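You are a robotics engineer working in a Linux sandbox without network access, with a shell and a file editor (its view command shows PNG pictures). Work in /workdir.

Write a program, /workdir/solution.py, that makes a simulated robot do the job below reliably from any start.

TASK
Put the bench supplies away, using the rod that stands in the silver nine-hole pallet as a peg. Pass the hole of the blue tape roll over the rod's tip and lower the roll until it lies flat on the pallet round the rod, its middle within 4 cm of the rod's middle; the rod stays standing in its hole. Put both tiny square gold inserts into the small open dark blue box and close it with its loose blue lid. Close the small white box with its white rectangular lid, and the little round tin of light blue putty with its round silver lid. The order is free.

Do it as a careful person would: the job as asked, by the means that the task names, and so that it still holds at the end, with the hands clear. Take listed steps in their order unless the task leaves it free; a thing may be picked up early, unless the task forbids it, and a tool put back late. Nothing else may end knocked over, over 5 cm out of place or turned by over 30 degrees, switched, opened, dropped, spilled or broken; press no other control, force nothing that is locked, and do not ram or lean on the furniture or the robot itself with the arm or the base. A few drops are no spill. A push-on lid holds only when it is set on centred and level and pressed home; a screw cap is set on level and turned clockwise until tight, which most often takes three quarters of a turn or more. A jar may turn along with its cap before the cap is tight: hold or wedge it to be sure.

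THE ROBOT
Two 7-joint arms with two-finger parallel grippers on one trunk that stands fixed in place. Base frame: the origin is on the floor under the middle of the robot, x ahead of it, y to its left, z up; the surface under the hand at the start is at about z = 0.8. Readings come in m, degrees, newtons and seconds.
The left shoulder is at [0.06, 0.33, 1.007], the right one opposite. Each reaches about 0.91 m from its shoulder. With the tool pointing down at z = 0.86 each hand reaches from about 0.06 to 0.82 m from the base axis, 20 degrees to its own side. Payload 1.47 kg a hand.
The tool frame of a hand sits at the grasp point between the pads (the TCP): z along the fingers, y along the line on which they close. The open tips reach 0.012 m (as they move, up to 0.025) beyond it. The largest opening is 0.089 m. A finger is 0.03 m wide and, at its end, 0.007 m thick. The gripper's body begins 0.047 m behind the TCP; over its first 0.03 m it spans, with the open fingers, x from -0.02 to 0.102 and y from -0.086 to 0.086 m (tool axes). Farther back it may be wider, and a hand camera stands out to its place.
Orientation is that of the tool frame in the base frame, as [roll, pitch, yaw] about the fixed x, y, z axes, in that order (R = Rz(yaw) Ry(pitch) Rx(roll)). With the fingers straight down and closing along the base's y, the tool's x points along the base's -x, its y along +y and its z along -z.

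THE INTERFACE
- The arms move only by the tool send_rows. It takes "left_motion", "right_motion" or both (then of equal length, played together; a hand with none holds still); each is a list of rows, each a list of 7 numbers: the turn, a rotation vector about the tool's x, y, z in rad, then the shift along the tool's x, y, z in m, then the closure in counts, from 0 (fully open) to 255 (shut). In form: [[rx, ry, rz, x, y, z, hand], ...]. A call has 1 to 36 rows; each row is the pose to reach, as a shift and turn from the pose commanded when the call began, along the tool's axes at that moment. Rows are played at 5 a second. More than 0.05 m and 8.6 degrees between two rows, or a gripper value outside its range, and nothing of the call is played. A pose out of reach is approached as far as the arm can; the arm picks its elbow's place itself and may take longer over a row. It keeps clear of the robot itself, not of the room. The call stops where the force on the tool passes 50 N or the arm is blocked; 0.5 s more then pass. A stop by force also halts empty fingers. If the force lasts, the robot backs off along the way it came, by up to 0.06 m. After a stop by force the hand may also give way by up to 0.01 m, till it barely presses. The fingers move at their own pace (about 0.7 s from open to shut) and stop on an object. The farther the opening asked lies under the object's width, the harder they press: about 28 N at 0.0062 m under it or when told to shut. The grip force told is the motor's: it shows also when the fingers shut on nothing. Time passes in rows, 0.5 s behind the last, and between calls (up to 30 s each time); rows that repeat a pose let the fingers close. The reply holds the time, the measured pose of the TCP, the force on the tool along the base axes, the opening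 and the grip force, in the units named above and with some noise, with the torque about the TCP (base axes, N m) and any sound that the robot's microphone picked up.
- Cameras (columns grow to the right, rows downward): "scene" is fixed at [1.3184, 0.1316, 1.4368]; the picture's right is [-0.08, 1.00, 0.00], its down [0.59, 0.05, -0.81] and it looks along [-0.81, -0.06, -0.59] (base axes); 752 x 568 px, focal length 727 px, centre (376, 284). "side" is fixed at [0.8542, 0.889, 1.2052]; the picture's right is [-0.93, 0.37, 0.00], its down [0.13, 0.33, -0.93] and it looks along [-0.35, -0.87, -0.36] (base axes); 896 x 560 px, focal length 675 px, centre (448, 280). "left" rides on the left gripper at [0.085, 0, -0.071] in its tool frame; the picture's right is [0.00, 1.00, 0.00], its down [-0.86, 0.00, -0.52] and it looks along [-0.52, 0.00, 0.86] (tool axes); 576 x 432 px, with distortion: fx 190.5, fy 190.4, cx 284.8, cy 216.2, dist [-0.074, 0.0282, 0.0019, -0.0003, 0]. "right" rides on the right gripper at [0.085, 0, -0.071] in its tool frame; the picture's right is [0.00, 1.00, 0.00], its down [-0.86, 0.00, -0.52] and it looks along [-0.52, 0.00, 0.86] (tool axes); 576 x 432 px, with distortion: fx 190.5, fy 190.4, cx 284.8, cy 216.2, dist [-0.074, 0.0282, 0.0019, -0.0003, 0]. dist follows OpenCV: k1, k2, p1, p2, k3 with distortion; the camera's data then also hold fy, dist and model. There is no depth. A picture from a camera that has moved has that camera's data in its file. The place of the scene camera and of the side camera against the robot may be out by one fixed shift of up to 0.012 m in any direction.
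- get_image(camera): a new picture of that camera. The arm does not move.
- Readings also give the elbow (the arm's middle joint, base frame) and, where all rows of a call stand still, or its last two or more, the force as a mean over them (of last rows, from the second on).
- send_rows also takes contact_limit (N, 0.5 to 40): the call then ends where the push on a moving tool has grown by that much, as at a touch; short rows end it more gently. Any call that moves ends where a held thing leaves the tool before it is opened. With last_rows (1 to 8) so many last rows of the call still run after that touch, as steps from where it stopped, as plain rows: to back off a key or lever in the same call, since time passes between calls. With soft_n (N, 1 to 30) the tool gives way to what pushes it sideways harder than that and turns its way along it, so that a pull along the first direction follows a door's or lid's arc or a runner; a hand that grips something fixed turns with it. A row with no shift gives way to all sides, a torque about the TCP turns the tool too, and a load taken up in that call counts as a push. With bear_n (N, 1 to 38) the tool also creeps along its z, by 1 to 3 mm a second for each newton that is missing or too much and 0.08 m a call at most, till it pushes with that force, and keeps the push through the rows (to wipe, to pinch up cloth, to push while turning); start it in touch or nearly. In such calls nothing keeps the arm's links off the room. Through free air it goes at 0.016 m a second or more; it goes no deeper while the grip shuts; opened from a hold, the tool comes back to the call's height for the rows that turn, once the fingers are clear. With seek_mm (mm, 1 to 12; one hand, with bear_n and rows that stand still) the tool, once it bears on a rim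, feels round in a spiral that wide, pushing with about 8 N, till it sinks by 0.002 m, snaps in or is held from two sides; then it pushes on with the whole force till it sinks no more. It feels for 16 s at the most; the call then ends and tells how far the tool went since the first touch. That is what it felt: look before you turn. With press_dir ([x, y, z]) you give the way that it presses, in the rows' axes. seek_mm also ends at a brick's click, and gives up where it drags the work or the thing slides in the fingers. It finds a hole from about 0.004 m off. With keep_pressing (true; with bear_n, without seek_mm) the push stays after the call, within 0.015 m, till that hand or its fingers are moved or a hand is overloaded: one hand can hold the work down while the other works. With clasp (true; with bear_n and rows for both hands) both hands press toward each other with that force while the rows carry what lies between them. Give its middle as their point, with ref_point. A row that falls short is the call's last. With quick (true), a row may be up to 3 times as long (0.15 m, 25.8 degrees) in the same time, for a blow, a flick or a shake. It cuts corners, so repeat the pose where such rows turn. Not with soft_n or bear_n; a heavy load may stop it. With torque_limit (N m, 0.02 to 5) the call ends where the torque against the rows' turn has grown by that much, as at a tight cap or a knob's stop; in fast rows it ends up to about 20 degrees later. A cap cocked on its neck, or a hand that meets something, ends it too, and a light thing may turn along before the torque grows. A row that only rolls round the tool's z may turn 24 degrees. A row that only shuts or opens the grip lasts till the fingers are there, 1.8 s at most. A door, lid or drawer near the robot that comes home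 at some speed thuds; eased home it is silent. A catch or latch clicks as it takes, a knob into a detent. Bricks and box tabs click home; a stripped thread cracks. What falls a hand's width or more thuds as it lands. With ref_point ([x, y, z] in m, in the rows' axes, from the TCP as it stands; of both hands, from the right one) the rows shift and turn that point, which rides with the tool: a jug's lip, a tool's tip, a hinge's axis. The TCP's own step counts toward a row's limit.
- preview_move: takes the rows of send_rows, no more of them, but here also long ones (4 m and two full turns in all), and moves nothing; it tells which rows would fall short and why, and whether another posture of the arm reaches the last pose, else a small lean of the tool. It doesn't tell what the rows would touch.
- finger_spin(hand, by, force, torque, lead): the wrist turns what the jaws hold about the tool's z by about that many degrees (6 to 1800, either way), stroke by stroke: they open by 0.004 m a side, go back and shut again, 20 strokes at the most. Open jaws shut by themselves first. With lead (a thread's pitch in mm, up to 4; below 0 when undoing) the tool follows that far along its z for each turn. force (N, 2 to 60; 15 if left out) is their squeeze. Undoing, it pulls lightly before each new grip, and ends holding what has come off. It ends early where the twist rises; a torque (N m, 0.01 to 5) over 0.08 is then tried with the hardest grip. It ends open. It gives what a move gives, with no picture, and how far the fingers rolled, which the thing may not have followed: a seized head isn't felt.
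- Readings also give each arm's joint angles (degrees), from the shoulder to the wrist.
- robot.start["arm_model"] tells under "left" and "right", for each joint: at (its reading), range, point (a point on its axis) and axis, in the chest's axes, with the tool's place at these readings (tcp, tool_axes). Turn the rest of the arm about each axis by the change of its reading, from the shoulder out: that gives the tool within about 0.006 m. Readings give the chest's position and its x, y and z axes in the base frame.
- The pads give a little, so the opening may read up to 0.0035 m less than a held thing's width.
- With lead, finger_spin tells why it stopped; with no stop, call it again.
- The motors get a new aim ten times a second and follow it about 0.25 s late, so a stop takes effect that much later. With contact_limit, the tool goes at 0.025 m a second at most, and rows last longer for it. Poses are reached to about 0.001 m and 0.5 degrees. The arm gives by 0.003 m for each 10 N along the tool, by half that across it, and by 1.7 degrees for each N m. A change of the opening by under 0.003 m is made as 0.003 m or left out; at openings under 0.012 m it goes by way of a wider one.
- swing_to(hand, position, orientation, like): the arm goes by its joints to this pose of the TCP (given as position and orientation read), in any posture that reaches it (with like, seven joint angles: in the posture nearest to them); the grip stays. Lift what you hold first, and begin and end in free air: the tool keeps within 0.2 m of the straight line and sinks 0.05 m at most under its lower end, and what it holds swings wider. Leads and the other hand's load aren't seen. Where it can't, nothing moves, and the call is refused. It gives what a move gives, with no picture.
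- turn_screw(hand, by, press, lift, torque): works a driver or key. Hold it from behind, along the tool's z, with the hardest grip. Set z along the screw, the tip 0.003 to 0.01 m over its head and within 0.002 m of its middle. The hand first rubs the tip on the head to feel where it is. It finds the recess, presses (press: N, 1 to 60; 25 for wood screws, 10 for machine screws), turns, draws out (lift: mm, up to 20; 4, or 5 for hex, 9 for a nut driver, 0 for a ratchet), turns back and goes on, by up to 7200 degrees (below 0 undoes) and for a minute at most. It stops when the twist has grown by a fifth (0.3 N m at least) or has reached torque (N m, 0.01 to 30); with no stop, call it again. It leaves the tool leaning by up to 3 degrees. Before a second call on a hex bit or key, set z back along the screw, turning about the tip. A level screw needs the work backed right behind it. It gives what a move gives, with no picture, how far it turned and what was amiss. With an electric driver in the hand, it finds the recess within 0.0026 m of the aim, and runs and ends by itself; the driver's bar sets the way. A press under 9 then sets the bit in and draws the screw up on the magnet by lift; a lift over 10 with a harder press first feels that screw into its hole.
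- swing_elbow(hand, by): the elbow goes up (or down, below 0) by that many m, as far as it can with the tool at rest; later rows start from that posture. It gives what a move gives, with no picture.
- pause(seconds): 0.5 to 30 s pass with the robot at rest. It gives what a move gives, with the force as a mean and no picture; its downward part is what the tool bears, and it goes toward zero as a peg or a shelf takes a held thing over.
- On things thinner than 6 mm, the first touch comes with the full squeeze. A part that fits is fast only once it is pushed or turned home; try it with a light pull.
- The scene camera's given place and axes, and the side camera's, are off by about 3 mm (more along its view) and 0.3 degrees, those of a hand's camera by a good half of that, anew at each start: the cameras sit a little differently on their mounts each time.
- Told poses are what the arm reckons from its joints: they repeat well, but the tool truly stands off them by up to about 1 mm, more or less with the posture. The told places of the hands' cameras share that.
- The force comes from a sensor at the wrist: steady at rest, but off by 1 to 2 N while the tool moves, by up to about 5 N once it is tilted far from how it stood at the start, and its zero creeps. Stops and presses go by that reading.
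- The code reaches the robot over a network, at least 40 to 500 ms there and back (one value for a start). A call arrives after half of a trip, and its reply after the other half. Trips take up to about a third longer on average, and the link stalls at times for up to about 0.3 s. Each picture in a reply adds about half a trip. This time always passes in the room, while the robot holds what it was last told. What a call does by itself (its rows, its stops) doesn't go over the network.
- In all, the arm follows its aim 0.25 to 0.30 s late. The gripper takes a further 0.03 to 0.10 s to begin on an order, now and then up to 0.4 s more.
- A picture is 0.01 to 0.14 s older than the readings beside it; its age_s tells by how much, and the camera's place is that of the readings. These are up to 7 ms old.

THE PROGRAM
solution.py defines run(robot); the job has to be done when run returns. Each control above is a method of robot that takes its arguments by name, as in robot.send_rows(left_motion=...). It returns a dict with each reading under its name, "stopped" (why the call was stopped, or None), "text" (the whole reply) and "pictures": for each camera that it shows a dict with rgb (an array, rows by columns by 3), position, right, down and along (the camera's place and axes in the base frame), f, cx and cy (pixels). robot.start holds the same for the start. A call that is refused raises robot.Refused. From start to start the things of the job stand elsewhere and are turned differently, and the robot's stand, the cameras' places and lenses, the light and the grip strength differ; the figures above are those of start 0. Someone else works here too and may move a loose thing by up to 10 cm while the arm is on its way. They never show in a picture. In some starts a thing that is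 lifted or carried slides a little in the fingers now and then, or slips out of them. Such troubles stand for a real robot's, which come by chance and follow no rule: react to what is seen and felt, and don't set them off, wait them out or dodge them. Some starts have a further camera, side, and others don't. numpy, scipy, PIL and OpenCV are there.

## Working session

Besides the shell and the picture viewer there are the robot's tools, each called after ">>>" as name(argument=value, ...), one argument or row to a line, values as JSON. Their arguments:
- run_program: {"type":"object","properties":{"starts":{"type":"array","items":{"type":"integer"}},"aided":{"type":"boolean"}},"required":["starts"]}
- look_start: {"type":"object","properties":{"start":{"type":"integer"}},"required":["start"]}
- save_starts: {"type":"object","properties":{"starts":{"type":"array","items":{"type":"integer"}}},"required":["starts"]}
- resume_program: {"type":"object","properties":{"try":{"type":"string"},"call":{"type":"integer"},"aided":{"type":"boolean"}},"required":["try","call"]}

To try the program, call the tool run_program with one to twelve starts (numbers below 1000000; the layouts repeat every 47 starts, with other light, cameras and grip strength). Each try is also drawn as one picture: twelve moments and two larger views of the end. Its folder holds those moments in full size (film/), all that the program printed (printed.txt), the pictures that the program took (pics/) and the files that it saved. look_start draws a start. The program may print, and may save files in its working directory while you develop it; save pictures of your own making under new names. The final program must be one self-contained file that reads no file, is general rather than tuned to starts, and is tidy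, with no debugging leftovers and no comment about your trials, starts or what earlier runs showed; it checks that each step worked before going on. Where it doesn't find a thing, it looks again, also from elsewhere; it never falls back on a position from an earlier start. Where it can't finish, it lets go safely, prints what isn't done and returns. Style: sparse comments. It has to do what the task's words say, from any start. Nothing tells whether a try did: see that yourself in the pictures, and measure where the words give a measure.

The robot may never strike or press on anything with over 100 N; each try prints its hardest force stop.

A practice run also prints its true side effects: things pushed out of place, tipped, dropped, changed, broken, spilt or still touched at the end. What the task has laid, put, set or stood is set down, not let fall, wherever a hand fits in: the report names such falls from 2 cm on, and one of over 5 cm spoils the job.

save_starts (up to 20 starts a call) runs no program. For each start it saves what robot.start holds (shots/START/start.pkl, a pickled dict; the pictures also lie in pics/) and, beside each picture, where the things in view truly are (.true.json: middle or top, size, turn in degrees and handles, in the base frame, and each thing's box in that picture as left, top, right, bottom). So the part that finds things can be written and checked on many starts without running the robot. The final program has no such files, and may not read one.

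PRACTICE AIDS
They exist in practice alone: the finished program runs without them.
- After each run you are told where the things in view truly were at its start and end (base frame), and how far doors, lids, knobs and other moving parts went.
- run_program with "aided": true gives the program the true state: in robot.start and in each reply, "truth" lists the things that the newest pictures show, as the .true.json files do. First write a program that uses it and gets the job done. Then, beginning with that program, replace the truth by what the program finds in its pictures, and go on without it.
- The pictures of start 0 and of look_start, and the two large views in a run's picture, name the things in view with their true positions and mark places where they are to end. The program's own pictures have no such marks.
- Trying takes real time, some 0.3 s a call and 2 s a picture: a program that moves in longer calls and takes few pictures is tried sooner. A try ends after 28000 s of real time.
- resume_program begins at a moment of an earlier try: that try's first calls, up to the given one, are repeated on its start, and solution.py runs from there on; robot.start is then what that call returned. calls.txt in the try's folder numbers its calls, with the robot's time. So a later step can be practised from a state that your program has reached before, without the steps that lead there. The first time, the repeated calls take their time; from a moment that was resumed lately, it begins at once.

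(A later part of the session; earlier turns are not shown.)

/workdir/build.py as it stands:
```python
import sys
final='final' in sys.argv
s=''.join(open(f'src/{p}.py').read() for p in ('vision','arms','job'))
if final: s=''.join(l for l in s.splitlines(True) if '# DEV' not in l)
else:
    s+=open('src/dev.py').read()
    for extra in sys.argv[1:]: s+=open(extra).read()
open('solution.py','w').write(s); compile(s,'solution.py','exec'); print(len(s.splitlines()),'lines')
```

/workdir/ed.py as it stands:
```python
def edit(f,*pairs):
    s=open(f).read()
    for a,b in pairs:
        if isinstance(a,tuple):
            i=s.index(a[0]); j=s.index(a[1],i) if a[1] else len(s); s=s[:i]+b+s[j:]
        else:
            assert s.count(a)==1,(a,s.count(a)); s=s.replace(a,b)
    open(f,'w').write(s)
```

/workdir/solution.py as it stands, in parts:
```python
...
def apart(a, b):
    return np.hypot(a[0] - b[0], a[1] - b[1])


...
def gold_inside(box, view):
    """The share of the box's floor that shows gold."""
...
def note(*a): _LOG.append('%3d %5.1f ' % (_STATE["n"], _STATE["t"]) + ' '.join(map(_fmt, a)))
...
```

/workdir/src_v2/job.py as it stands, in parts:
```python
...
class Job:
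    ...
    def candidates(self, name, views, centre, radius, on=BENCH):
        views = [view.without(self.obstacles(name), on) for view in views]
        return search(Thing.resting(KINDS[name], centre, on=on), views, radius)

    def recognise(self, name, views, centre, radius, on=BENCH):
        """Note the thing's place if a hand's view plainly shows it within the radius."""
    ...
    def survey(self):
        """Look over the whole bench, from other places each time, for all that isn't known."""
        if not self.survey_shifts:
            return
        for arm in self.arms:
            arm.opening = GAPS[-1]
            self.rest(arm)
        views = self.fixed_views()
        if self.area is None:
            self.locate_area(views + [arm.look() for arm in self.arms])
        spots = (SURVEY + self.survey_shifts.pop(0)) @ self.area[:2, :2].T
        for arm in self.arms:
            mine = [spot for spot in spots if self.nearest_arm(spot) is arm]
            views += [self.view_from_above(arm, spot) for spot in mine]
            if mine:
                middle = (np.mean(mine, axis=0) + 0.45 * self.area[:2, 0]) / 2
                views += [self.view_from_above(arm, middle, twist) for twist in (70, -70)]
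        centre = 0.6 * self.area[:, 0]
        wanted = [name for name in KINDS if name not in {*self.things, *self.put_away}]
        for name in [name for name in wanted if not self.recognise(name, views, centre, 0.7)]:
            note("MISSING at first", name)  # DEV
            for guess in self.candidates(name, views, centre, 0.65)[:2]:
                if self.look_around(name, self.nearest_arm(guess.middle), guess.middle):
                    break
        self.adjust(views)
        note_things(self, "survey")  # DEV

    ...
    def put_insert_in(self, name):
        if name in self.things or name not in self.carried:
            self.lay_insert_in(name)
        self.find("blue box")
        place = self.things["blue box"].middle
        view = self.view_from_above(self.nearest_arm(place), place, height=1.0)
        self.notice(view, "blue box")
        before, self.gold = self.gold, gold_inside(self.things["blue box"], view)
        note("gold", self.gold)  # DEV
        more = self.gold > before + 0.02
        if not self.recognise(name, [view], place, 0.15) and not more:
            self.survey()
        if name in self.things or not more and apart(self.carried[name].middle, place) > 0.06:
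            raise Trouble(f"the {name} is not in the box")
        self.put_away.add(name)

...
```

```bash
cd /workdir; awk '$1>=140 && $1<=215' runs/036_start89/notes.txt | cut -c1-230; grep -h " insert [-.]" runs/03[46]_*/notes.txt | grep -v survey | awk '{print $7}' | tr -d ']' | sort -n | tr '\n' ' '; grep -h " gold " runs/03[46]_*/notes.txt | awk '{printf "%s ",$4}'
```

```text
140 254.6 insert -.0006 [-.0001 .0002 .0247] .9956
147 265.4 gold .2675
183 317.4 MISSING at first second insert
197 340.7 refound second insert [.7559 -.7254 .8258] 9 .8301
197 340.7    contrast .5382 .1390
197 340.7 survey pallet 0.76 3mm; tape roll 1.00 1mm; blue box 0.89 2mm; blue lid 1.00 0mm; white lid 0.90 1mm; tin lid 0.88 1mm; second insert 0.83 745mm; rod 0.00 3mm MISSING
197 340.7 PRINT second insert: the second insert is not in the box
210 360.7 PRINT second insert: the second insert is not to be seen
214 367.9 gold .2600
  .0160 .0179 .0191 .0191 .0205 .0206 .0209 .0211 .0215 .0215 .0216 .0224 .0225 .0227 .0235 .0239 .0245 .0247 .0247 .0251 .0254 .0256 .0257 .0258 .0260 .0263 .2225 .3700 .3075 .3800 .2425 .4075 .2425 .2450 .2750 .3975 .2600 .3100 .2125 .2875 .2750 .5025 .2400 .3800 .2575 .2675 .2600 .2675 .3100 .2575 .2050 .2525 .4900 
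```

```bash
cd /workdir && python3 - <<'E'
from ed import edit
edit('src/job.py',
('''        before, self.gold = self.gold, gold_inside(self.things["blue box"], view)
        note("gold", self.gold)  # DEV
        more = self.gold > before + 0.02
        if not self.recognise(name, [view], place, 0.15) and not more:
            self.survey()
        if name in self.things or not more and apart(self.carried[name].middle, place) > 0.06:
''','''        box, released = self.things["blue box"], self.carried[name]
        before, self.gold = self.gold, gold_inside(box, view)
        in_mouth = apart(released.middle, box.middle) < 0.008 and released.bottom < box.top + 0.003
        note("gold", self.gold, in_mouth)  # DEV
        inside = self.gold > 0.02 + (0 if in_mouth else before)  # one may cover the other
        if not self.recognise(name, [view], place, 0.15) and not inside:
            self.survey()
        if name in self.things or not inside and apart(released.middle, place) > 0.06:
'''),
('''            for guess in self.candidates(name, views, centre, 0.65)[:2]:
''','''            around = (self.carried[name].middle, 0.35) if name in self.carried else (centre, 0.65)
            for guess in self.candidates(name, views, *around)[:2]:
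'''))
E
cp src/*.py src_v2/; python3 build.py final && awk 'length>100' solution.py; grep -c "note(" solution.py; md5sum solution.py; cp solution.py final_v2.py
```

```text
1662 lines
0
13991ee98ec4283e5e035fcb744eb8eb  solution.py
```

>>> run_program(
  starts=[185,172,151,170,171,149,145,183,186,161],
  aided=false,
)

```text
start 185: the program ran to its end; ended at 347 s after 188 calls; force stops 0; side effects: none; picture: runs/037_start185/film.png
truly, at the start (base frame, m): masking tape middle [0.754, -0.165, 0.812], turned 133.0 degrees; aluminium rod pallet middle [0.48, -0.207, 0.833], turned -30.0 degrees; square carbide insert middle [0.499, 0.139, 0.802], turned -109.0 degrees; insert box middle [0.681, 0.242, 0.823], turned 19.0 degrees; square carbide insert middle [0.605, 0.207, 0.802], turned -60.0 degrees; label box middle [0.511, 0.061, 0.822], turned -74.0 degrees; putty tin middle [0.51, -0.002, 0.806], turned -20.0 degrees; carbide rod blank middle [0.427, -0.225, 0.894], turned -30.0 degrees; insert box lid middle [0.42, 0.298, 0.806], turned 180.0 degrees; label box lid middle [0.42, 0.168, 0.806], turned 180.0 degrees; putty tin lid middle [0.42, 0.038, 0.803], turned 180.0 degrees; felt oiling block middle [0.44, 0.5, 0.812], turned -165.0 degrees; ruby tipped master pin middle [0.43, -0.38, 0.852], turned 180.0 degrees; rubber stamp middle [0.45, 0.65, 0.839], turned -100.0 degrees; bench brush middle [0.667, 0.597, 0.822], turned -160.0 degrees; master pin stand middle [0.43, -0.38, 0.82], turned 180.0 degrees
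truly, at the end (base frame, m): masking tape middle [0.428, -0.207, 0.877], turned 54.0 degrees; aluminium rod pallet middle [0.48, -0.207, 0.833], turned -30.0 degrees; square carbide insert middle [0.679, 0.24, 0.804], turned -71.0 degrees; insert box middle [0.68, 0.24, 0.823], turned 19.0 degrees; square carbide insert middle [0.685, 0.241, 0.809], turned -70.0 degrees; label box middle [0.507, 0.058, 0.822], turned -74.0 degrees; putty tin middle [0.512, -0.003, 0.806], turned -21.0 degrees; carbide rod blank middle [0.427, -0.225, 0.894], turned -30.0 degrees; ruby tipped master pin middle [0.43, -0.38, 0.852], turned 180.0 degrees; machine hatch door middle [0.44, -0.546, 1.366], slid to 0.0 (shut 0.0, open 0.37); master pin stand middle [0.43, -0.38, 0.82], turned 180.0 degrees; felt oiling block middle [0.44, 0.5, 0.812], turned -165.0 degrees; measuring spindle middle [0.4, -0.72, 1.124], turned to 0.0 degrees (shut 0.0, open 360.0); insert box lid middle [0.68, 0.24, 0.843], turned -161.0 degrees; label box lid middle [0.507, 0.058, 0.84], turned 106.0 degrees; rubber stamp middle [0.45, 0.65, 0.839], turned -100.0 degrees
truly, parts that move: machine hatch door slides from 0 (shut) to 370 (open) mm: 0 at the start, 0 to 0 on the way, 0 at the end; measuring spindle turns from 0 (shut) to 360 (open) degrees: 0 at the start, 0 to 0 on the way, 0 at the end; station power selector turns from 0 (shut) to 60 (open) degrees: 60 at the start, 60 to 60 on the way, 60 at the end
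All is put away.

start 172: the program ran to its end; ended at 322 s after 185 calls; force stops 0; side effects: none; picture: runs/037_start172/film.png
truly, at the start (base frame, m): masking tape middle [0.652, -0.087, 0.812], turned -134.0 degrees; aluminium rod pallet middle [0.405, -0.186, 0.833], turned 33.0 degrees; square carbide insert middle [0.633, 0.33, 0.802], turned -18.0 degrees; insert box middle [0.551, 0.227, 0.823], turned 59.0 degrees; square carbide insert middle [0.52, 0.126, 0.802], turned 145.0 degrees; label box middle [0.546, 0.055, 0.822], turned 122.0 degrees; putty tin middle [0.563, 0.138, 0.806], turned -113.0 degrees; carbide rod blank middle [0.397, -0.241, 0.894], turned 33.0 degrees; putty tin lid middle [0.37, -0.008, 0.803], turned 180.0 degrees; insert box lid middle [0.37, 0.252, 0.806], turned 180.0 degrees; label box lid middle [0.37, 0.122, 0.806], turned 180.0 degrees; felt oiling block middle [0.39, 0.45, 0.812], turned -165.0 degrees; rubber stamp middle [0.4, 0.6, 0.839], turned -100.0 degrees
truly, at the end (base frame, m): masking tape middle [0.391, -0.228, 0.877], turned 169.0 degrees; aluminium rod pallet middle [0.405, -0.186, 0.833], turned 33.0 degrees; square carbide insert middle [0.553, 0.227, 0.809], turned 2.0 degrees; insert box middle [0.553, 0.228, 0.823], turned 59.0 degrees; square carbide insert middle [0.553, 0.227, 0.804], turned -171.0 degrees; label box middle [0.55, 0.059, 0.822], turned 122.0 degrees; putty tin middle [0.564, 0.137, 0.806], turned -110.0 degrees; carbide rod blank middle [0.397, -0.241, 0.894], turned 33.0 degrees; ruby tipped master pin middle [0.38, -0.43, 0.852], turned 180.0 degrees; master pin stand middle [0.38, -0.43, 0.82], turned 180.0 degrees; insert box lid middle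 [0.553, 0.228, 0.843], turned -121.0 degrees; machine hatch door middle [0.39, -0.596, 1.366], slid to 0.0 (shut 0.0, open 0.37); felt oiling block middle [0.39, 0.45, 0.812], turned -165.0 degrees; putty tin lid middle [0.564, 0.137, 0.81], turned -95.0 degrees; bench brush middle [0.617, 0.547, 0.822], turned -160.0 degrees; rubber stamp middle [0.4, 0.6, 0.839], turned -100.0 degrees
truly, parts that move: machine hatch door slides from 0 (shut) to 370 (open) mm: 0 at the start, 0 to 0 on the way, 0 at the end
All is put away.

start 151: the program ran to its end; ended at 289 s after 179 calls; force stops 0; side effects: none; picture: runs/037_start151/film.png
truly, at the start (base frame, m): masking tape middle [0.515, -0.443, 0.812], turned 25.0 degrees; aluminium rod pallet middle [0.245, -0.64, 0.833], turned -15.0 degrees; square carbide insert middle [0.759, -0.474, 0.802], turned -149.0 degrees; insert box middle [0.564, -0.269, 0.823], turned 63.0 degrees; square carbide insert middle [0.612, -0.38, 0.802], turned 125.0 degrees; label box middle [0.677, -0.366, 0.822], turned 48.0 degrees; putty tin middle [0.441, -0.359, 0.806], turned -94.0 degrees; putty tin lid middle [0.344, -0.32, 0.803], turned 135.0 degrees; insert box lid middle [0.528, -0.136, 0.806], turned 135.0 degrees; label box lid middle [0.436, -0.228, 0.806], turned 135.0 degrees; felt oiling block middle [0.629, -0.064, 0.812], turned 150.0 degrees; carbide rod blank middle [0.198, -0.67, 0.894], turned -15.0 degrees
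truly, at the end (base frame, m): masking tape middle [0.204, -0.657, 0.877], turned -72.0 degrees; aluminium rod pallet middle [0.245, -0.64, 0.833], turned -15.0 degrees; square carbide insert middle [0.562, -0.266, 0.809], turned -178.0 degrees; insert box middle [0.564, -0.268, 0.823], turned 63.0 degrees; square carbide insert middle [0.562, -0.268, 0.804], turned 92.0 degrees; label box middle [0.677, -0.368, 0.822], turned 50.0 degrees; putty tin middle [0.442, -0.36, 0.806], turned -87.0 degrees; putty tin lid middle [0.442, -0.36, 0.81], turned 43.0 degrees; insert box lid middle [0.564, -0.268, 0.843], turned 63.0 degrees; label box lid middle [0.677, -0.368, 0.84], turned 51.0 degrees
truly, parts that move: demagnetiser lid turns from 0 (shut) to 105 (open) degrees: -0 at the start, -0 to -0 on the way, -0 at the end
All is put away.

start 170: the program ran to its end; ended at 360 s after 188 calls; force stops 0; side effects: none; picture: runs/037_start170/film.png
truly, at the start (base frame, m): masking tape middle [0.717, -0.058, 0.812], turned 101.0 degrees; aluminium rod pallet middle [0.537, -0.245, 0.833], turned -15.0 degrees; square carbide insert middle [0.477, 0.021, 0.802], turned 72.0 degrees; insert box middle [0.559, 0.028, 0.823], turned -97.0 degrees; square carbide insert middle [0.715, 0.027, 0.802], turned 158.0 degrees; label box middle [0.518, 0.198, 0.822], turned -5.0 degrees; putty tin middle [0.583, 0.143, 0.806], turned 133.0 degrees; carbide rod blank middle [0.49, -0.276, 0.894], turned -15.0 degrees; putty tin lid middle [0.42, -0.053, 0.803], turned 180.0 degrees; insert box lid middle [0.42, 0.207, 0.806], turned 180.0 degrees; label box lid middle [0.42, 0.077, 0.806], turned 180.0 degrees; felt oiling block middle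 [0.44, 0.4, 0.812], turned -165.0 degrees
truly, at the end (base frame, m): masking tape middle [0.487, -0.258, 0.877], turned 44.0 degrees; aluminium rod pallet middle [0.537, -0.245, 0.833], turned -15.0 degrees; square carbide insert middle [0.561, 0.032, 0.808], turned 87.0 degrees; insert box middle [0.558, 0.025, 0.823], turned -95.0 degrees; square carbide insert middle [0.547, 0.022, 0.804], turned 1.0 degrees; label box middle [0.519, 0.197, 0.822], turned -5.0 degrees; putty tin middle [0.585, 0.142, 0.806], turned 134.0 degrees; carbide rod blank middle [0.49, -0.276, 0.894], turned -15.0 degrees; ruby tipped master pin middle [0.43, -0.48, 0.852], turned 180.0 degrees; felt oiling block middle [0.44, 0.4, 0.812], turned -165.0 degrees; label box lid middle [0.519, 0.197, 0.84], turned 175.0 degrees; master pin stand middle [0.43, -0.48, 0.82], turned 180.0 degrees; machine hatch door middle [0.44, -0.646, 1.366], slid to 0.0 (shut 0.0, open 0.37); putty tin lid middle [0.585, 0.142, 0.81], turned -156.0 degrees; insert box lid middle [0.558, 0.025, 0.843], turned -95.0 degrees
truly, parts that move: machine hatch door slides from 0 (shut) to 370 (open) mm: 0 at the start, 0 to 0 on the way, 0 at the end
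All is put away.

start 171: the program ran to its end; ended at 329 s after 169 calls; force stops 0; side effects: none; picture: runs/037_start171/film.png
truly, at the start (base frame, m): masking tape middle [0.556, -0.511, 0.812], turned 134.0 degrees; aluminium rod pallet middle [0.258, -0.651, 0.833], turned -161.0 degrees; square carbide insert middle [0.641, -0.453, 0.802], turned -134.0 degrees; insert box middle [0.572, -0.313, 0.823], turned -2.0 degrees; square carbide insert middle [0.754, -0.478, 0.802], turned 47.0 degrees; label box middle [0.6, -0.177, 0.822], turned 1.0 degrees; putty tin middle [0.375, -0.448, 0.806], turned -51.0 degrees; carbide rod blank middle [0.279, -0.599, 0.894], turned -161.0 degrees; insert box lid middle [0.523, -0.141, 0.806], turned 135.0 degrees; label box lid middle [0.431, -0.233, 0.806], turned 135.0 degrees; putty tin lid middle [0.339, -0.325, 0.803], turned 135.0 degrees; felt oiling block middle [0.629, -0.064, 0.812], turned 150.0 degrees; steel setting block middle [0.629, -0.618, 0.811], turned 135.0 degrees; rubber stamp middle [0.742, 0.035, 0.839], turned -145.0 degrees
truly, at the end (base frame, m): masking tape middle [0.263, -0.597, 0.877], turned 154.0 degrees; aluminium rod pallet middle [0.258, -0.651, 0.833], turned -161.0 degrees; square carbide insert middle [0.576, -0.313, 0.809], turned -93.0 degrees; insert box middle [0.573, -0.312, 0.823], turned -3.0 degrees; square carbide insert middle [0.576, -0.314, 0.804], turned 88.0 degrees; label box middle [0.6, -0.18, 0.822], turned 0.0 degrees; putty tin middle [0.376, -0.448, 0.806], turned -46.0 degrees; insert box lid middle [0.573, -0.312, 0.843], turned 177.0 degrees; putty tin lid middle [0.376, -0.448, 0.81], turned 17.0 degrees; label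 box lid middle [0.6, -0.18, 0.84], turned -180.0 degrees; carbide rod blank middle [0.279, -0.599, 0.894], turned -161.0 degrees
truly, parts that move: station power selector turns from 0 (shut) to 60 (open) degrees: 60 at the start, 60 to 60 on the way, 60 at the end; demagnetiser lid turns from 0 (shut) to 105 (open) degrees: -0 at the start, -0 to -0 on the way, -0 at the end
All is put away.

start 149: the program ran to its end; ended at 345 s after 221 calls; force stops 0; side effects: none; picture: runs/037_start149/film.png
truly, at the start (base frame, m): masking tape middle [0.695, -0.222, 0.812], turned -67.0 degrees; aluminium rod pallet middle [0.427, -0.203, 0.833], turned -1.0 degrees; square carbide insert middle [0.72, 0.267, 0.802], turned -47.0 degrees; insert box middle [0.462, 0.319, 0.823], turned 170.0 degrees; square carbide insert middle [0.636, 0.205, 0.802], turned -24.0 degrees; label box middle [0.651, 0.128, 0.822], turned 131.0 degrees; putty tin middle [0.48, 0.188, 0.806], turned 8.0 degrees; machine hatch door middle [0.44, -0.595, 1.366], slid to 0.0 (shut 0.0, open 0.37); ruby tipped master pin middle [0.43, -0.43, 0.852], turned -180.0 degrees; master pin stand middle [0.43, -0.43, 0.82], turned -180.0 degrees; carbide rod blank middle [0.389, -0.244, 0.894], turned -1.0 degrees; insert box lid middle [0.42, 0.218, 0.806], turned -180.0 degrees; felt oiling block middle [0.44, 0.45, 0.812], turned -165.0 degrees; label box lid middle [0.42, 0.088, 0.806], turned -180.0 degrees; rubber stamp middle [0.45, 0.6, 0.839], turned -100.0 degrees
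truly, at the end (base frame, m): masking tape middle [0.382, -0.228, 0.877], turned -147.0 degrees; aluminium rod pallet middle [0.427, -0.203, 0.833], turned -1.0 degrees; square carbide insert middle [0.458, 0.319, 0.804], turned 175.0 degrees; insert box middle [0.454, 0.32, 0.823], turned 169.0 degrees; square carbide insert middle [0.455, 0.305, 0.808], turned -15.0 degrees; label box middle [0.652, 0.128, 0.822], turned 131.0 degrees; putty tin middle [0.482, 0.188, 0.806], turned 11.0 degrees; carbide rod blank middle [0.389, -0.244, 0.894], turned -1.0 degrees; insert box lid middle [0.454, 0.32, 0.843], turned 169.0 degrees; ruby tipped master pin middle [0.43, -0.43, 0.852], turned -180.0 degrees; master pin stand middle [0.43, -0.43, 0.82], turned -180.0 degrees; machine hatch door middle [0.44, -0.595, 1.366], slid to 0.0 (shut 0.0, open 0.37); felt oiling block middle [0.44, 0.45, 0.812], turned -165.0 degrees; putty tin lid middle [0.482, 0.188, 0.81], turned -156.0 degrees; rubber stamp middle [0.45, 0.6, 0.839], turned -100.0 degrees; label box lid middle [0.652, 0.128, 0.84], turned 131.0 degrees
truly, parts that move: machine hatch door slides from 0 (shut) to 370 (open) mm: 0 at the start, 0 to 0 on the way, 0 at the end; station power selector turns from 0 (shut) to 60 (open) degrees: 60 at the start, 60 to 60 on the way, 60 at the end; reset button slides from 0 (shut) to 4 (open) mm: -0 at the start, -0 to -0 on the way, -0 at the end
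tape roll: it slipped from the fingers
All is put away.

start 145: the program ran to its end; ended at 272 s after 176 calls; force stops 0; side effects: none; picture: runs/037_start145/film.png
truly, at the start (base frame, m): masking tape middle [0.756, -0.19, 0.812], turned 75.0 degrees; aluminium rod pallet middle [0.584, -0.436, 0.833], turned -178.0 degrees; square carbide insert middle [0.765, 0.128, 0.802], turned -61.0 degrees; insert box middle [0.587, 0.286, 0.823], turned 67.0 degrees; square carbide insert middle [0.734, 0.277, 0.802], turned -113.0 degrees; label box middle [0.565, 0.201, 0.822], turned -172.0 degrees; putty tin middle [0.623, 0.065, 0.806], turned 93.0 degrees; ruby tipped master pin middle [0.43, -0.43, 0.852], turned 180.0 degrees; master pin stand middle [0.43, -0.43, 0.82], turned 180.0 degrees; insert box lid middle [0.42, 0.245, 0.806], turned 180.0 degrees; felt oiling block middle [0.44, 0.45, 0.812], turned -165.0 degrees; label box lid middle [0.42, 0.115, 0.806], turned 180.0 degrees; carbide rod blank middle [0.62, -0.392, 0.894], turned -178.0 degrees; machine hatch door middle [0.44, -0.596, 1.366], slid to 0.0 (shut 0.0, open 0.37); rubber stamp middle [0.45, 0.6, 0.839], turned -100.0 degrees; putty tin lid middle [0.42, -0.015, 0.803], turned 180.0 degrees
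truly, at the end (base frame, m): masking tape middle [0.605, -0.382, 0.877], turned 58.0 degrees; aluminium rod pallet middle [0.584, -0.436, 0.833], turned -178.0 degrees; square carbide insert middle [0.592, 0.284, 0.804], turned 35.0 degrees; insert box middle [0.585, 0.283, 0.823], turned 67.0 degrees; square carbide insert middle [0.575, 0.284, 0.804], turned -180.0 degrees; label box middle [0.563, 0.198, 0.822], turned -173.0 degrees; putty tin middle [0.625, 0.064, 0.806], turned 92.0 degrees; ruby tipped master pin middle [0.43, -0.43, 0.852], turned 180.0 degrees; carbide rod blank middle [0.62, -0.392, 0.894], turned -178.0 degrees; master pin stand middle [0.43, -0.43, 0.82], turned 180.0 degrees; insert box lid middle [0.585, 0.283, 0.843], turned -113.0 degrees; machine hatch door middle [0.44, -0.596, 1.366], slid to 0.0 (shut 0.0, open 0.37); felt oiling block middle [0.44, 0.45, 0.812], turned -165.0 degrees; label box lid middle [0.563, 0.198, 0.84], turned -172.0 degrees; rubber stamp middle [0.45, 0.6, 0.839], turned -100.0 degrees; bench brush middle [0.667, 0.547, 0.822], turned -160.0 degrees
truly, parts that move: machine hatch door slides from 0 (shut) to 370 (open) mm: 0 at the start, 0 to 0 on the way, 0 at the end; demagnetiser lid turns from 0 (shut) to 105 (open) degrees: -0 at the start, -0 to -0 on the way, -0 at the end; spare key turns from 0 (shut) to 360 (open) degrees: 0 at the start, 0 to 0 on the way, 0 at the end; log-in key turns from 0 (shut) to 90 (open) degrees: 90 at the start, 90 to 90 on the way, 90 at the end; measure start button slides from 0 (shut) to 3 (open) mm: -0 at the start, -0 to -0 on the way, -0 at the end
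All is put away.

start 183: the program ran to its end; ended at 332 s after 210 calls; force stops 0; side effects: none; picture: runs/037_start183/film.png
truly, at the start (base frame, m): masking tape middle [0.61, -0.113, 0.812], turned 76.0 degrees; aluminium rod pallet middle [0.558, -0.381, 0.833], turned -38.0 degrees; square carbide insert middle [0.404, 0.029, 0.802], turned -64.0 degrees; insert box middle [0.474, -0.039, 0.823], turned 36.0 degrees; square carbide insert middle [0.709, 0.172, 0.802], turned 102.0 degrees; label box middle [0.387, 0.179, 0.822], turned 121.0 degrees; putty tin middle [0.344, -0.33, 0.806], turned -164.0 degrees; insert box lid middle [0.37, 0.099, 0.806], turned 180.0 degrees; label box lid middle [0.37, -0.031, 0.806], turned 180.0 degrees; putty tin lid middle [0.37, -0.161, 0.803], turned 180.0 degrees; carbide rod blank middle [0.503, -0.391, 0.894], turned -38.0 degrees; felt oiling block middle [0.39, 0.4, 0.812], turned -165.0 degrees; ruby tipped master pin middle [0.38, -0.48, 0.852], turned 180.0 degrees
truly, at the end (base frame, m): masking tape middle [0.507, -0.373, 0.877], turned -2.0 degrees; aluminium rod pallet middle [0.558, -0.381, 0.833], turned -38.0 degrees; square carbide insert middle [0.477, -0.036, 0.804], turned -63.0 degrees; insert box middle [0.476, -0.04, 0.823], turned 36.0 degrees; square carbide insert middle [0.473, -0.034, 0.809], turned 21.0 degrees; label box middle [0.39, 0.18, 0.822], turned 122.0 degrees; putty tin middle [0.343, -0.328, 0.806], turned -166.0 degrees; carbide rod blank middle [0.503, -0.391, 0.894], turned -38.0 degrees; ruby tipped master pin middle [0.38, -0.48, 0.852], turned 180.0 degrees; label box lid middle [0.39, 0.18, 0.84], turned 122.0 degrees; felt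 oiling block middle [0.39, 0.4, 0.812], turned -165.0 degrees; putty tin lid middle [0.343, -0.328, 0.81], turned -135.0 degrees; master pin stand middle [0.38, -0.48, 0.82], turned 180.0 degrees; machine hatch door middle [0.39, -0.646, 1.366], slid to 0.0 (shut 0.0, open 0.37); bench brush middle [0.617, 0.497, 0.822], turned -160.0 degrees; insert box lid middle [0.476, -0.04, 0.843], turned -144.0 degrees
truly, parts that move: machine hatch door slides from 0 (shut) to 370 (open) mm: 0 at the start, 0 to 0 on the way, 0 at the end
All is put away.

start 186: the program ran to its end; ended at 439 s after 223 calls; force stops 0; side effects: none; picture: runs/037_start186/film.png
truly, at the start (base frame, m): masking tape middle [0.731, 0.025, 0.812], turned 128.0 degrees; aluminium rod pallet middle [0.87, -0.215, 0.833], turned -18.0 degrees; square carbide insert middle [0.845, 0.197, 0.802], turned 108.0 degrees; insert box middle [0.634, 0.194, 0.823], turned 6.0 degrees; square carbide insert middle [0.693, 0.281, 0.802], turned 176.0 degrees; label box middle [0.502, -0.042, 0.822], turned 165.0 degrees; putty tin middle [0.459, -0.171, 0.806], turned 133.0 degrees; insert box lid middle [0.47, 0.308, 0.806], turned 180.0 degrees; label box lid middle [0.47, 0.178, 0.806], turned 180.0 degrees; felt oiling block middle [0.49, 0.4, 0.812], turned -165.0 degrees; putty tin lid middle [0.47, 0.048, 0.803], turned 180.0 degrees; rubber stamp middle [0.5, 0.55, 0.839], turned -100.0 degrees
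truly, at the end (base frame, m): masking tape middle [0.82, -0.225, 0.877], turned 86.0 degrees; aluminium rod pallet middle [0.87, -0.215, 0.833], turned -18.0 degrees; square carbide insert middle [0.636, 0.205, 0.804], turned 153.0 degrees; insert box middle [0.635, 0.194, 0.823], turned 7.0 degrees; square carbide insert middle [0.644, 0.186, 0.808], turned -116.0 degrees; label box middle [0.502, -0.043, 0.822], turned 165.0 degrees; putty tin middle [0.46, -0.171, 0.806], turned 133.0 degrees; ruby tipped master pin middle [0.48, -0.48, 0.852], turned 180.0 degrees; felt oiling block middle [0.49, 0.4, 0.812], turned -165.0 degrees; master pin stand middle [0.48, -0.48, 0.82], turned 180.0 degrees; putty tin lid middle [0.46, -0.171, 0.81], turned 140.0 degrees; insert box lid middle [0.635, 0.194, 0.843], turned -173.0 degrees; rubber stamp middle [0.5, 0.55, 0.839], turned -100.0 degrees; machine hatch door middle [0.49, -0.646, 1.366], slid to 0.0 (shut 0.0, open 0.37); label box lid middle [0.502, -0.043, 0.84], turned 165.0 degrees; bench brush middle [0.717, 0.497, 0.822], turned -160.0 degrees
truly, parts that move: machine hatch door slides from 0 (shut) to 370 (open) mm: 0 at the start, 0 to 0 on the way, 0 at the end; station power selector turns from 0 (shut) to 60 (open) degrees: 60 at the start, 60 to 60 on the way, 60 at the end; demagnetiser lid turns from 0 (shut) to 105 (open) degrees: -0 at the start, -0 to -0 on the way, -0 at the end; reset button slides from 0 (shut) to 4 (open) mm: -0 at the start, -0 to -0 on the way, -0 at the end; demag button slides from 0 (shut) to 4 (open) mm: -0 at the start, -0 to -0 on the way, -0 at the end; stop button slides from 0 (shut) to 4 (open) mm: -0 at the start, -0 to -0 on the way, -0 at the end; blow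 button slides from 0 (shut) to 4 (open) mm: -0 at the start, -0 to -0 on the way, -0 at the end; station emergency stop slides from 0 (shut) to 6 (open) mm: 0 at the start, 0 to 0 on the way, 0 at the end
second insert: the second insert is not between the fingers
blue lid: it slipped from the fingers
All is put away.

start 161: the program ran to its end; ended at 285 s after 177 calls; force stops 0; side effects: none; picture: runs/037_start161/film.png
truly, at the start (base frame, m): masking tape middle [0.65, -0.123, 0.812], turned -175.0 degrees; aluminium rod pallet middle [0.612, -0.289, 0.833], turned -107.0 degrees; square carbide insert middle [0.633, 0.282, 0.802], turned -137.0 degrees; insert box middle [0.725, 0.341, 0.823], turned 152.0 degrees; square carbide insert middle [0.552, 0.005, 0.802], turned 165.0 degrees; label box middle [0.564, 0.104, 0.822], turned -112.0 degrees; putty tin middle [0.683, 0.136, 0.806], turned 97.0 degrees; carbide rod blank middle [0.583, -0.241, 0.894], turned -107.0 degrees; insert box lid middle [0.42, 0.283, 0.806], turned 180.0 degrees; putty tin lid middle [0.42, 0.023, 0.803], turned 180.0 degrees; label box lid middle [0.42, 0.153, 0.806], turned 180.0 degrees; felt oiling block middle [0.44, 0.45, 0.812], turned -165.0 degrees; ruby tipped master pin middle [0.43, -0.43, 0.852], turned 180.0 degrees
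truly, at the end (base frame, m): masking tape middle [0.571, -0.254, 0.877], turned -154.0 degrees; aluminium rod pallet middle [0.612, -0.289, 0.833], turned -107.0 degrees; square carbide insert middle [0.725, 0.335, 0.807], turned -118.0 degrees; insert box middle [0.721, 0.338, 0.823], turned 152.0 degrees; square carbide insert middle [0.715, 0.341, 0.804], turned 152.0 degrees; label box middle [0.565, 0.103, 0.822], turned -112.0 degrees; putty tin middle [0.685, 0.135, 0.806], turned 98.0 degrees; carbide rod blank middle [0.583, -0.241, 0.894], turned -107.0 degrees; ruby tipped master pin middle [0.43, -0.43, 0.852], turned 180.0 degrees; master pin stand middle [0.43, -0.43, 0.82], turned 180.0 degrees; machine hatch door middle [0.44, -0.596, 1.366], slid to 0.0 (shut 0.0, open 0.37); felt oiling block middle [0.44, 0.45, 0.812], turned -165.0 degrees; label box lid middle [0.565, 0.103, 0.84], turned -112.0 degrees; rubber stamp middle [0.45, 0.6, 0.839], turned -100.0 degrees; insert box lid middle [0.721, 0.338, 0.843], turned 152.0 degrees; bench brush middle [0.667, 0.547, 0.822], turned -160.0 degrees
truly, parts that move: machine hatch door slides from 0 (shut) to 370 (open) mm: 0 at the start, 0 to 0 on the way, 0 at the end; station power selector turns from 0 (shut) to 60 (open) degrees: 60 at the start, 60 to 60 on the way, 60 at the end; demag button slides from 0 (shut) to 4 (open) mm: -0 at the start, -0 to -0 on the way, -0 at the end; spare key turns from 0 (shut) to 360 (open) degrees: 0 at the start, 0 to 0 on the way, 0 at the end
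All is put away.
```

```bash
cd /workdir && md5sum solution.py final_v2.py && wc -l solution.py && cat ends.py && ls && ls -d */ | head -50
```

```text
13991ee98ec4283e5e035fcb744eb8eb  solution.py
13991ee98ec4283e5e035fcb744eb8eb  final_v2.py
1662 solution.py
import sys,glob,cv2,numpy as np
T=[]
for d in sorted(glob.glob('runs/%s_start*'%sys.argv[1]))[int(sys.argv[2]):int(sys.argv[3])]:
    im=cv2.imread(sorted(glob.glob(d+'/film/*.png'))[-1]); print(d,im.shape)
    h,w=im.shape[:2]; c=im[int(h*.28):,:int(w*.8)]
    c=cv2.resize(c,(660,int(660*c.shape[0]/c.shape[1])),interpolation=cv2.INTER_CUBIC)
    o=np.zeros((450,660,3),np.uint8); o[:min(450,len(c))]=c[:450]
    cv2.putText(o,d[9:],(5,20),0,.7,(0,255,255),2); T.append(o)
if len(T)%2: T.append(0*T[0])
cv2.imwrite('v/a.png',np.vstack([np.hstack(T[k:k+2]) for k in range(0,len(T),2)]))
al.py
build.py
crops.py
data.py
ed.py
el.py
elb.py
elb2.py
ends.py
exp
final_v1.py
final_v2.py
ft.py
lay.py
lids.py
mont.py
pics
plan2.py
plan_test.py
reg.py
reg2.py
rt.py
runs
shots
showlog.py
sm.sh
solution.py
sq.py
src
src_v1
src_v2
start0
stats.py
summ.py
t1.py
t10.py
t11.py
t2.py
t3.py
t4.py
t5.py
t6.py
t7.py
t8.py
t9.py
v
vt.py
zoom.py
exp/
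pics/
runs/
shots/
src/
src_v1/
src_v2/
start0/
v/
```

```bash
cd /workdir && python3 ends.py 037 0 6 && cp v/a.png v/e037a.png && python3 ends.py 037 6 10 && cp v/a.png v/e037b.png && ls -la v/e037*.png
```

```text
runs/037_start145 (400, 640, 3)
runs/037_start149 (400, 640, 3)
runs/037_start151 (400, 640, 3)
runs/037_start161 (400, 640, 3)
runs/037_start170 (400, 640, 3)
runs/037_start171 (400, 640, 3)
runs/037_start172 (400, 640, 3)
runs/037_start183 (400, 640, 3)
runs/037_start185 (400, 640, 3)
runs/037_start186 (400, 640, 3)
-rw-r--r-- 1 agent agent 1381180 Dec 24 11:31 v/e037a.png
-rw-r--r-- 1 agent agent  928154 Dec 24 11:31 v/e037b.png
```

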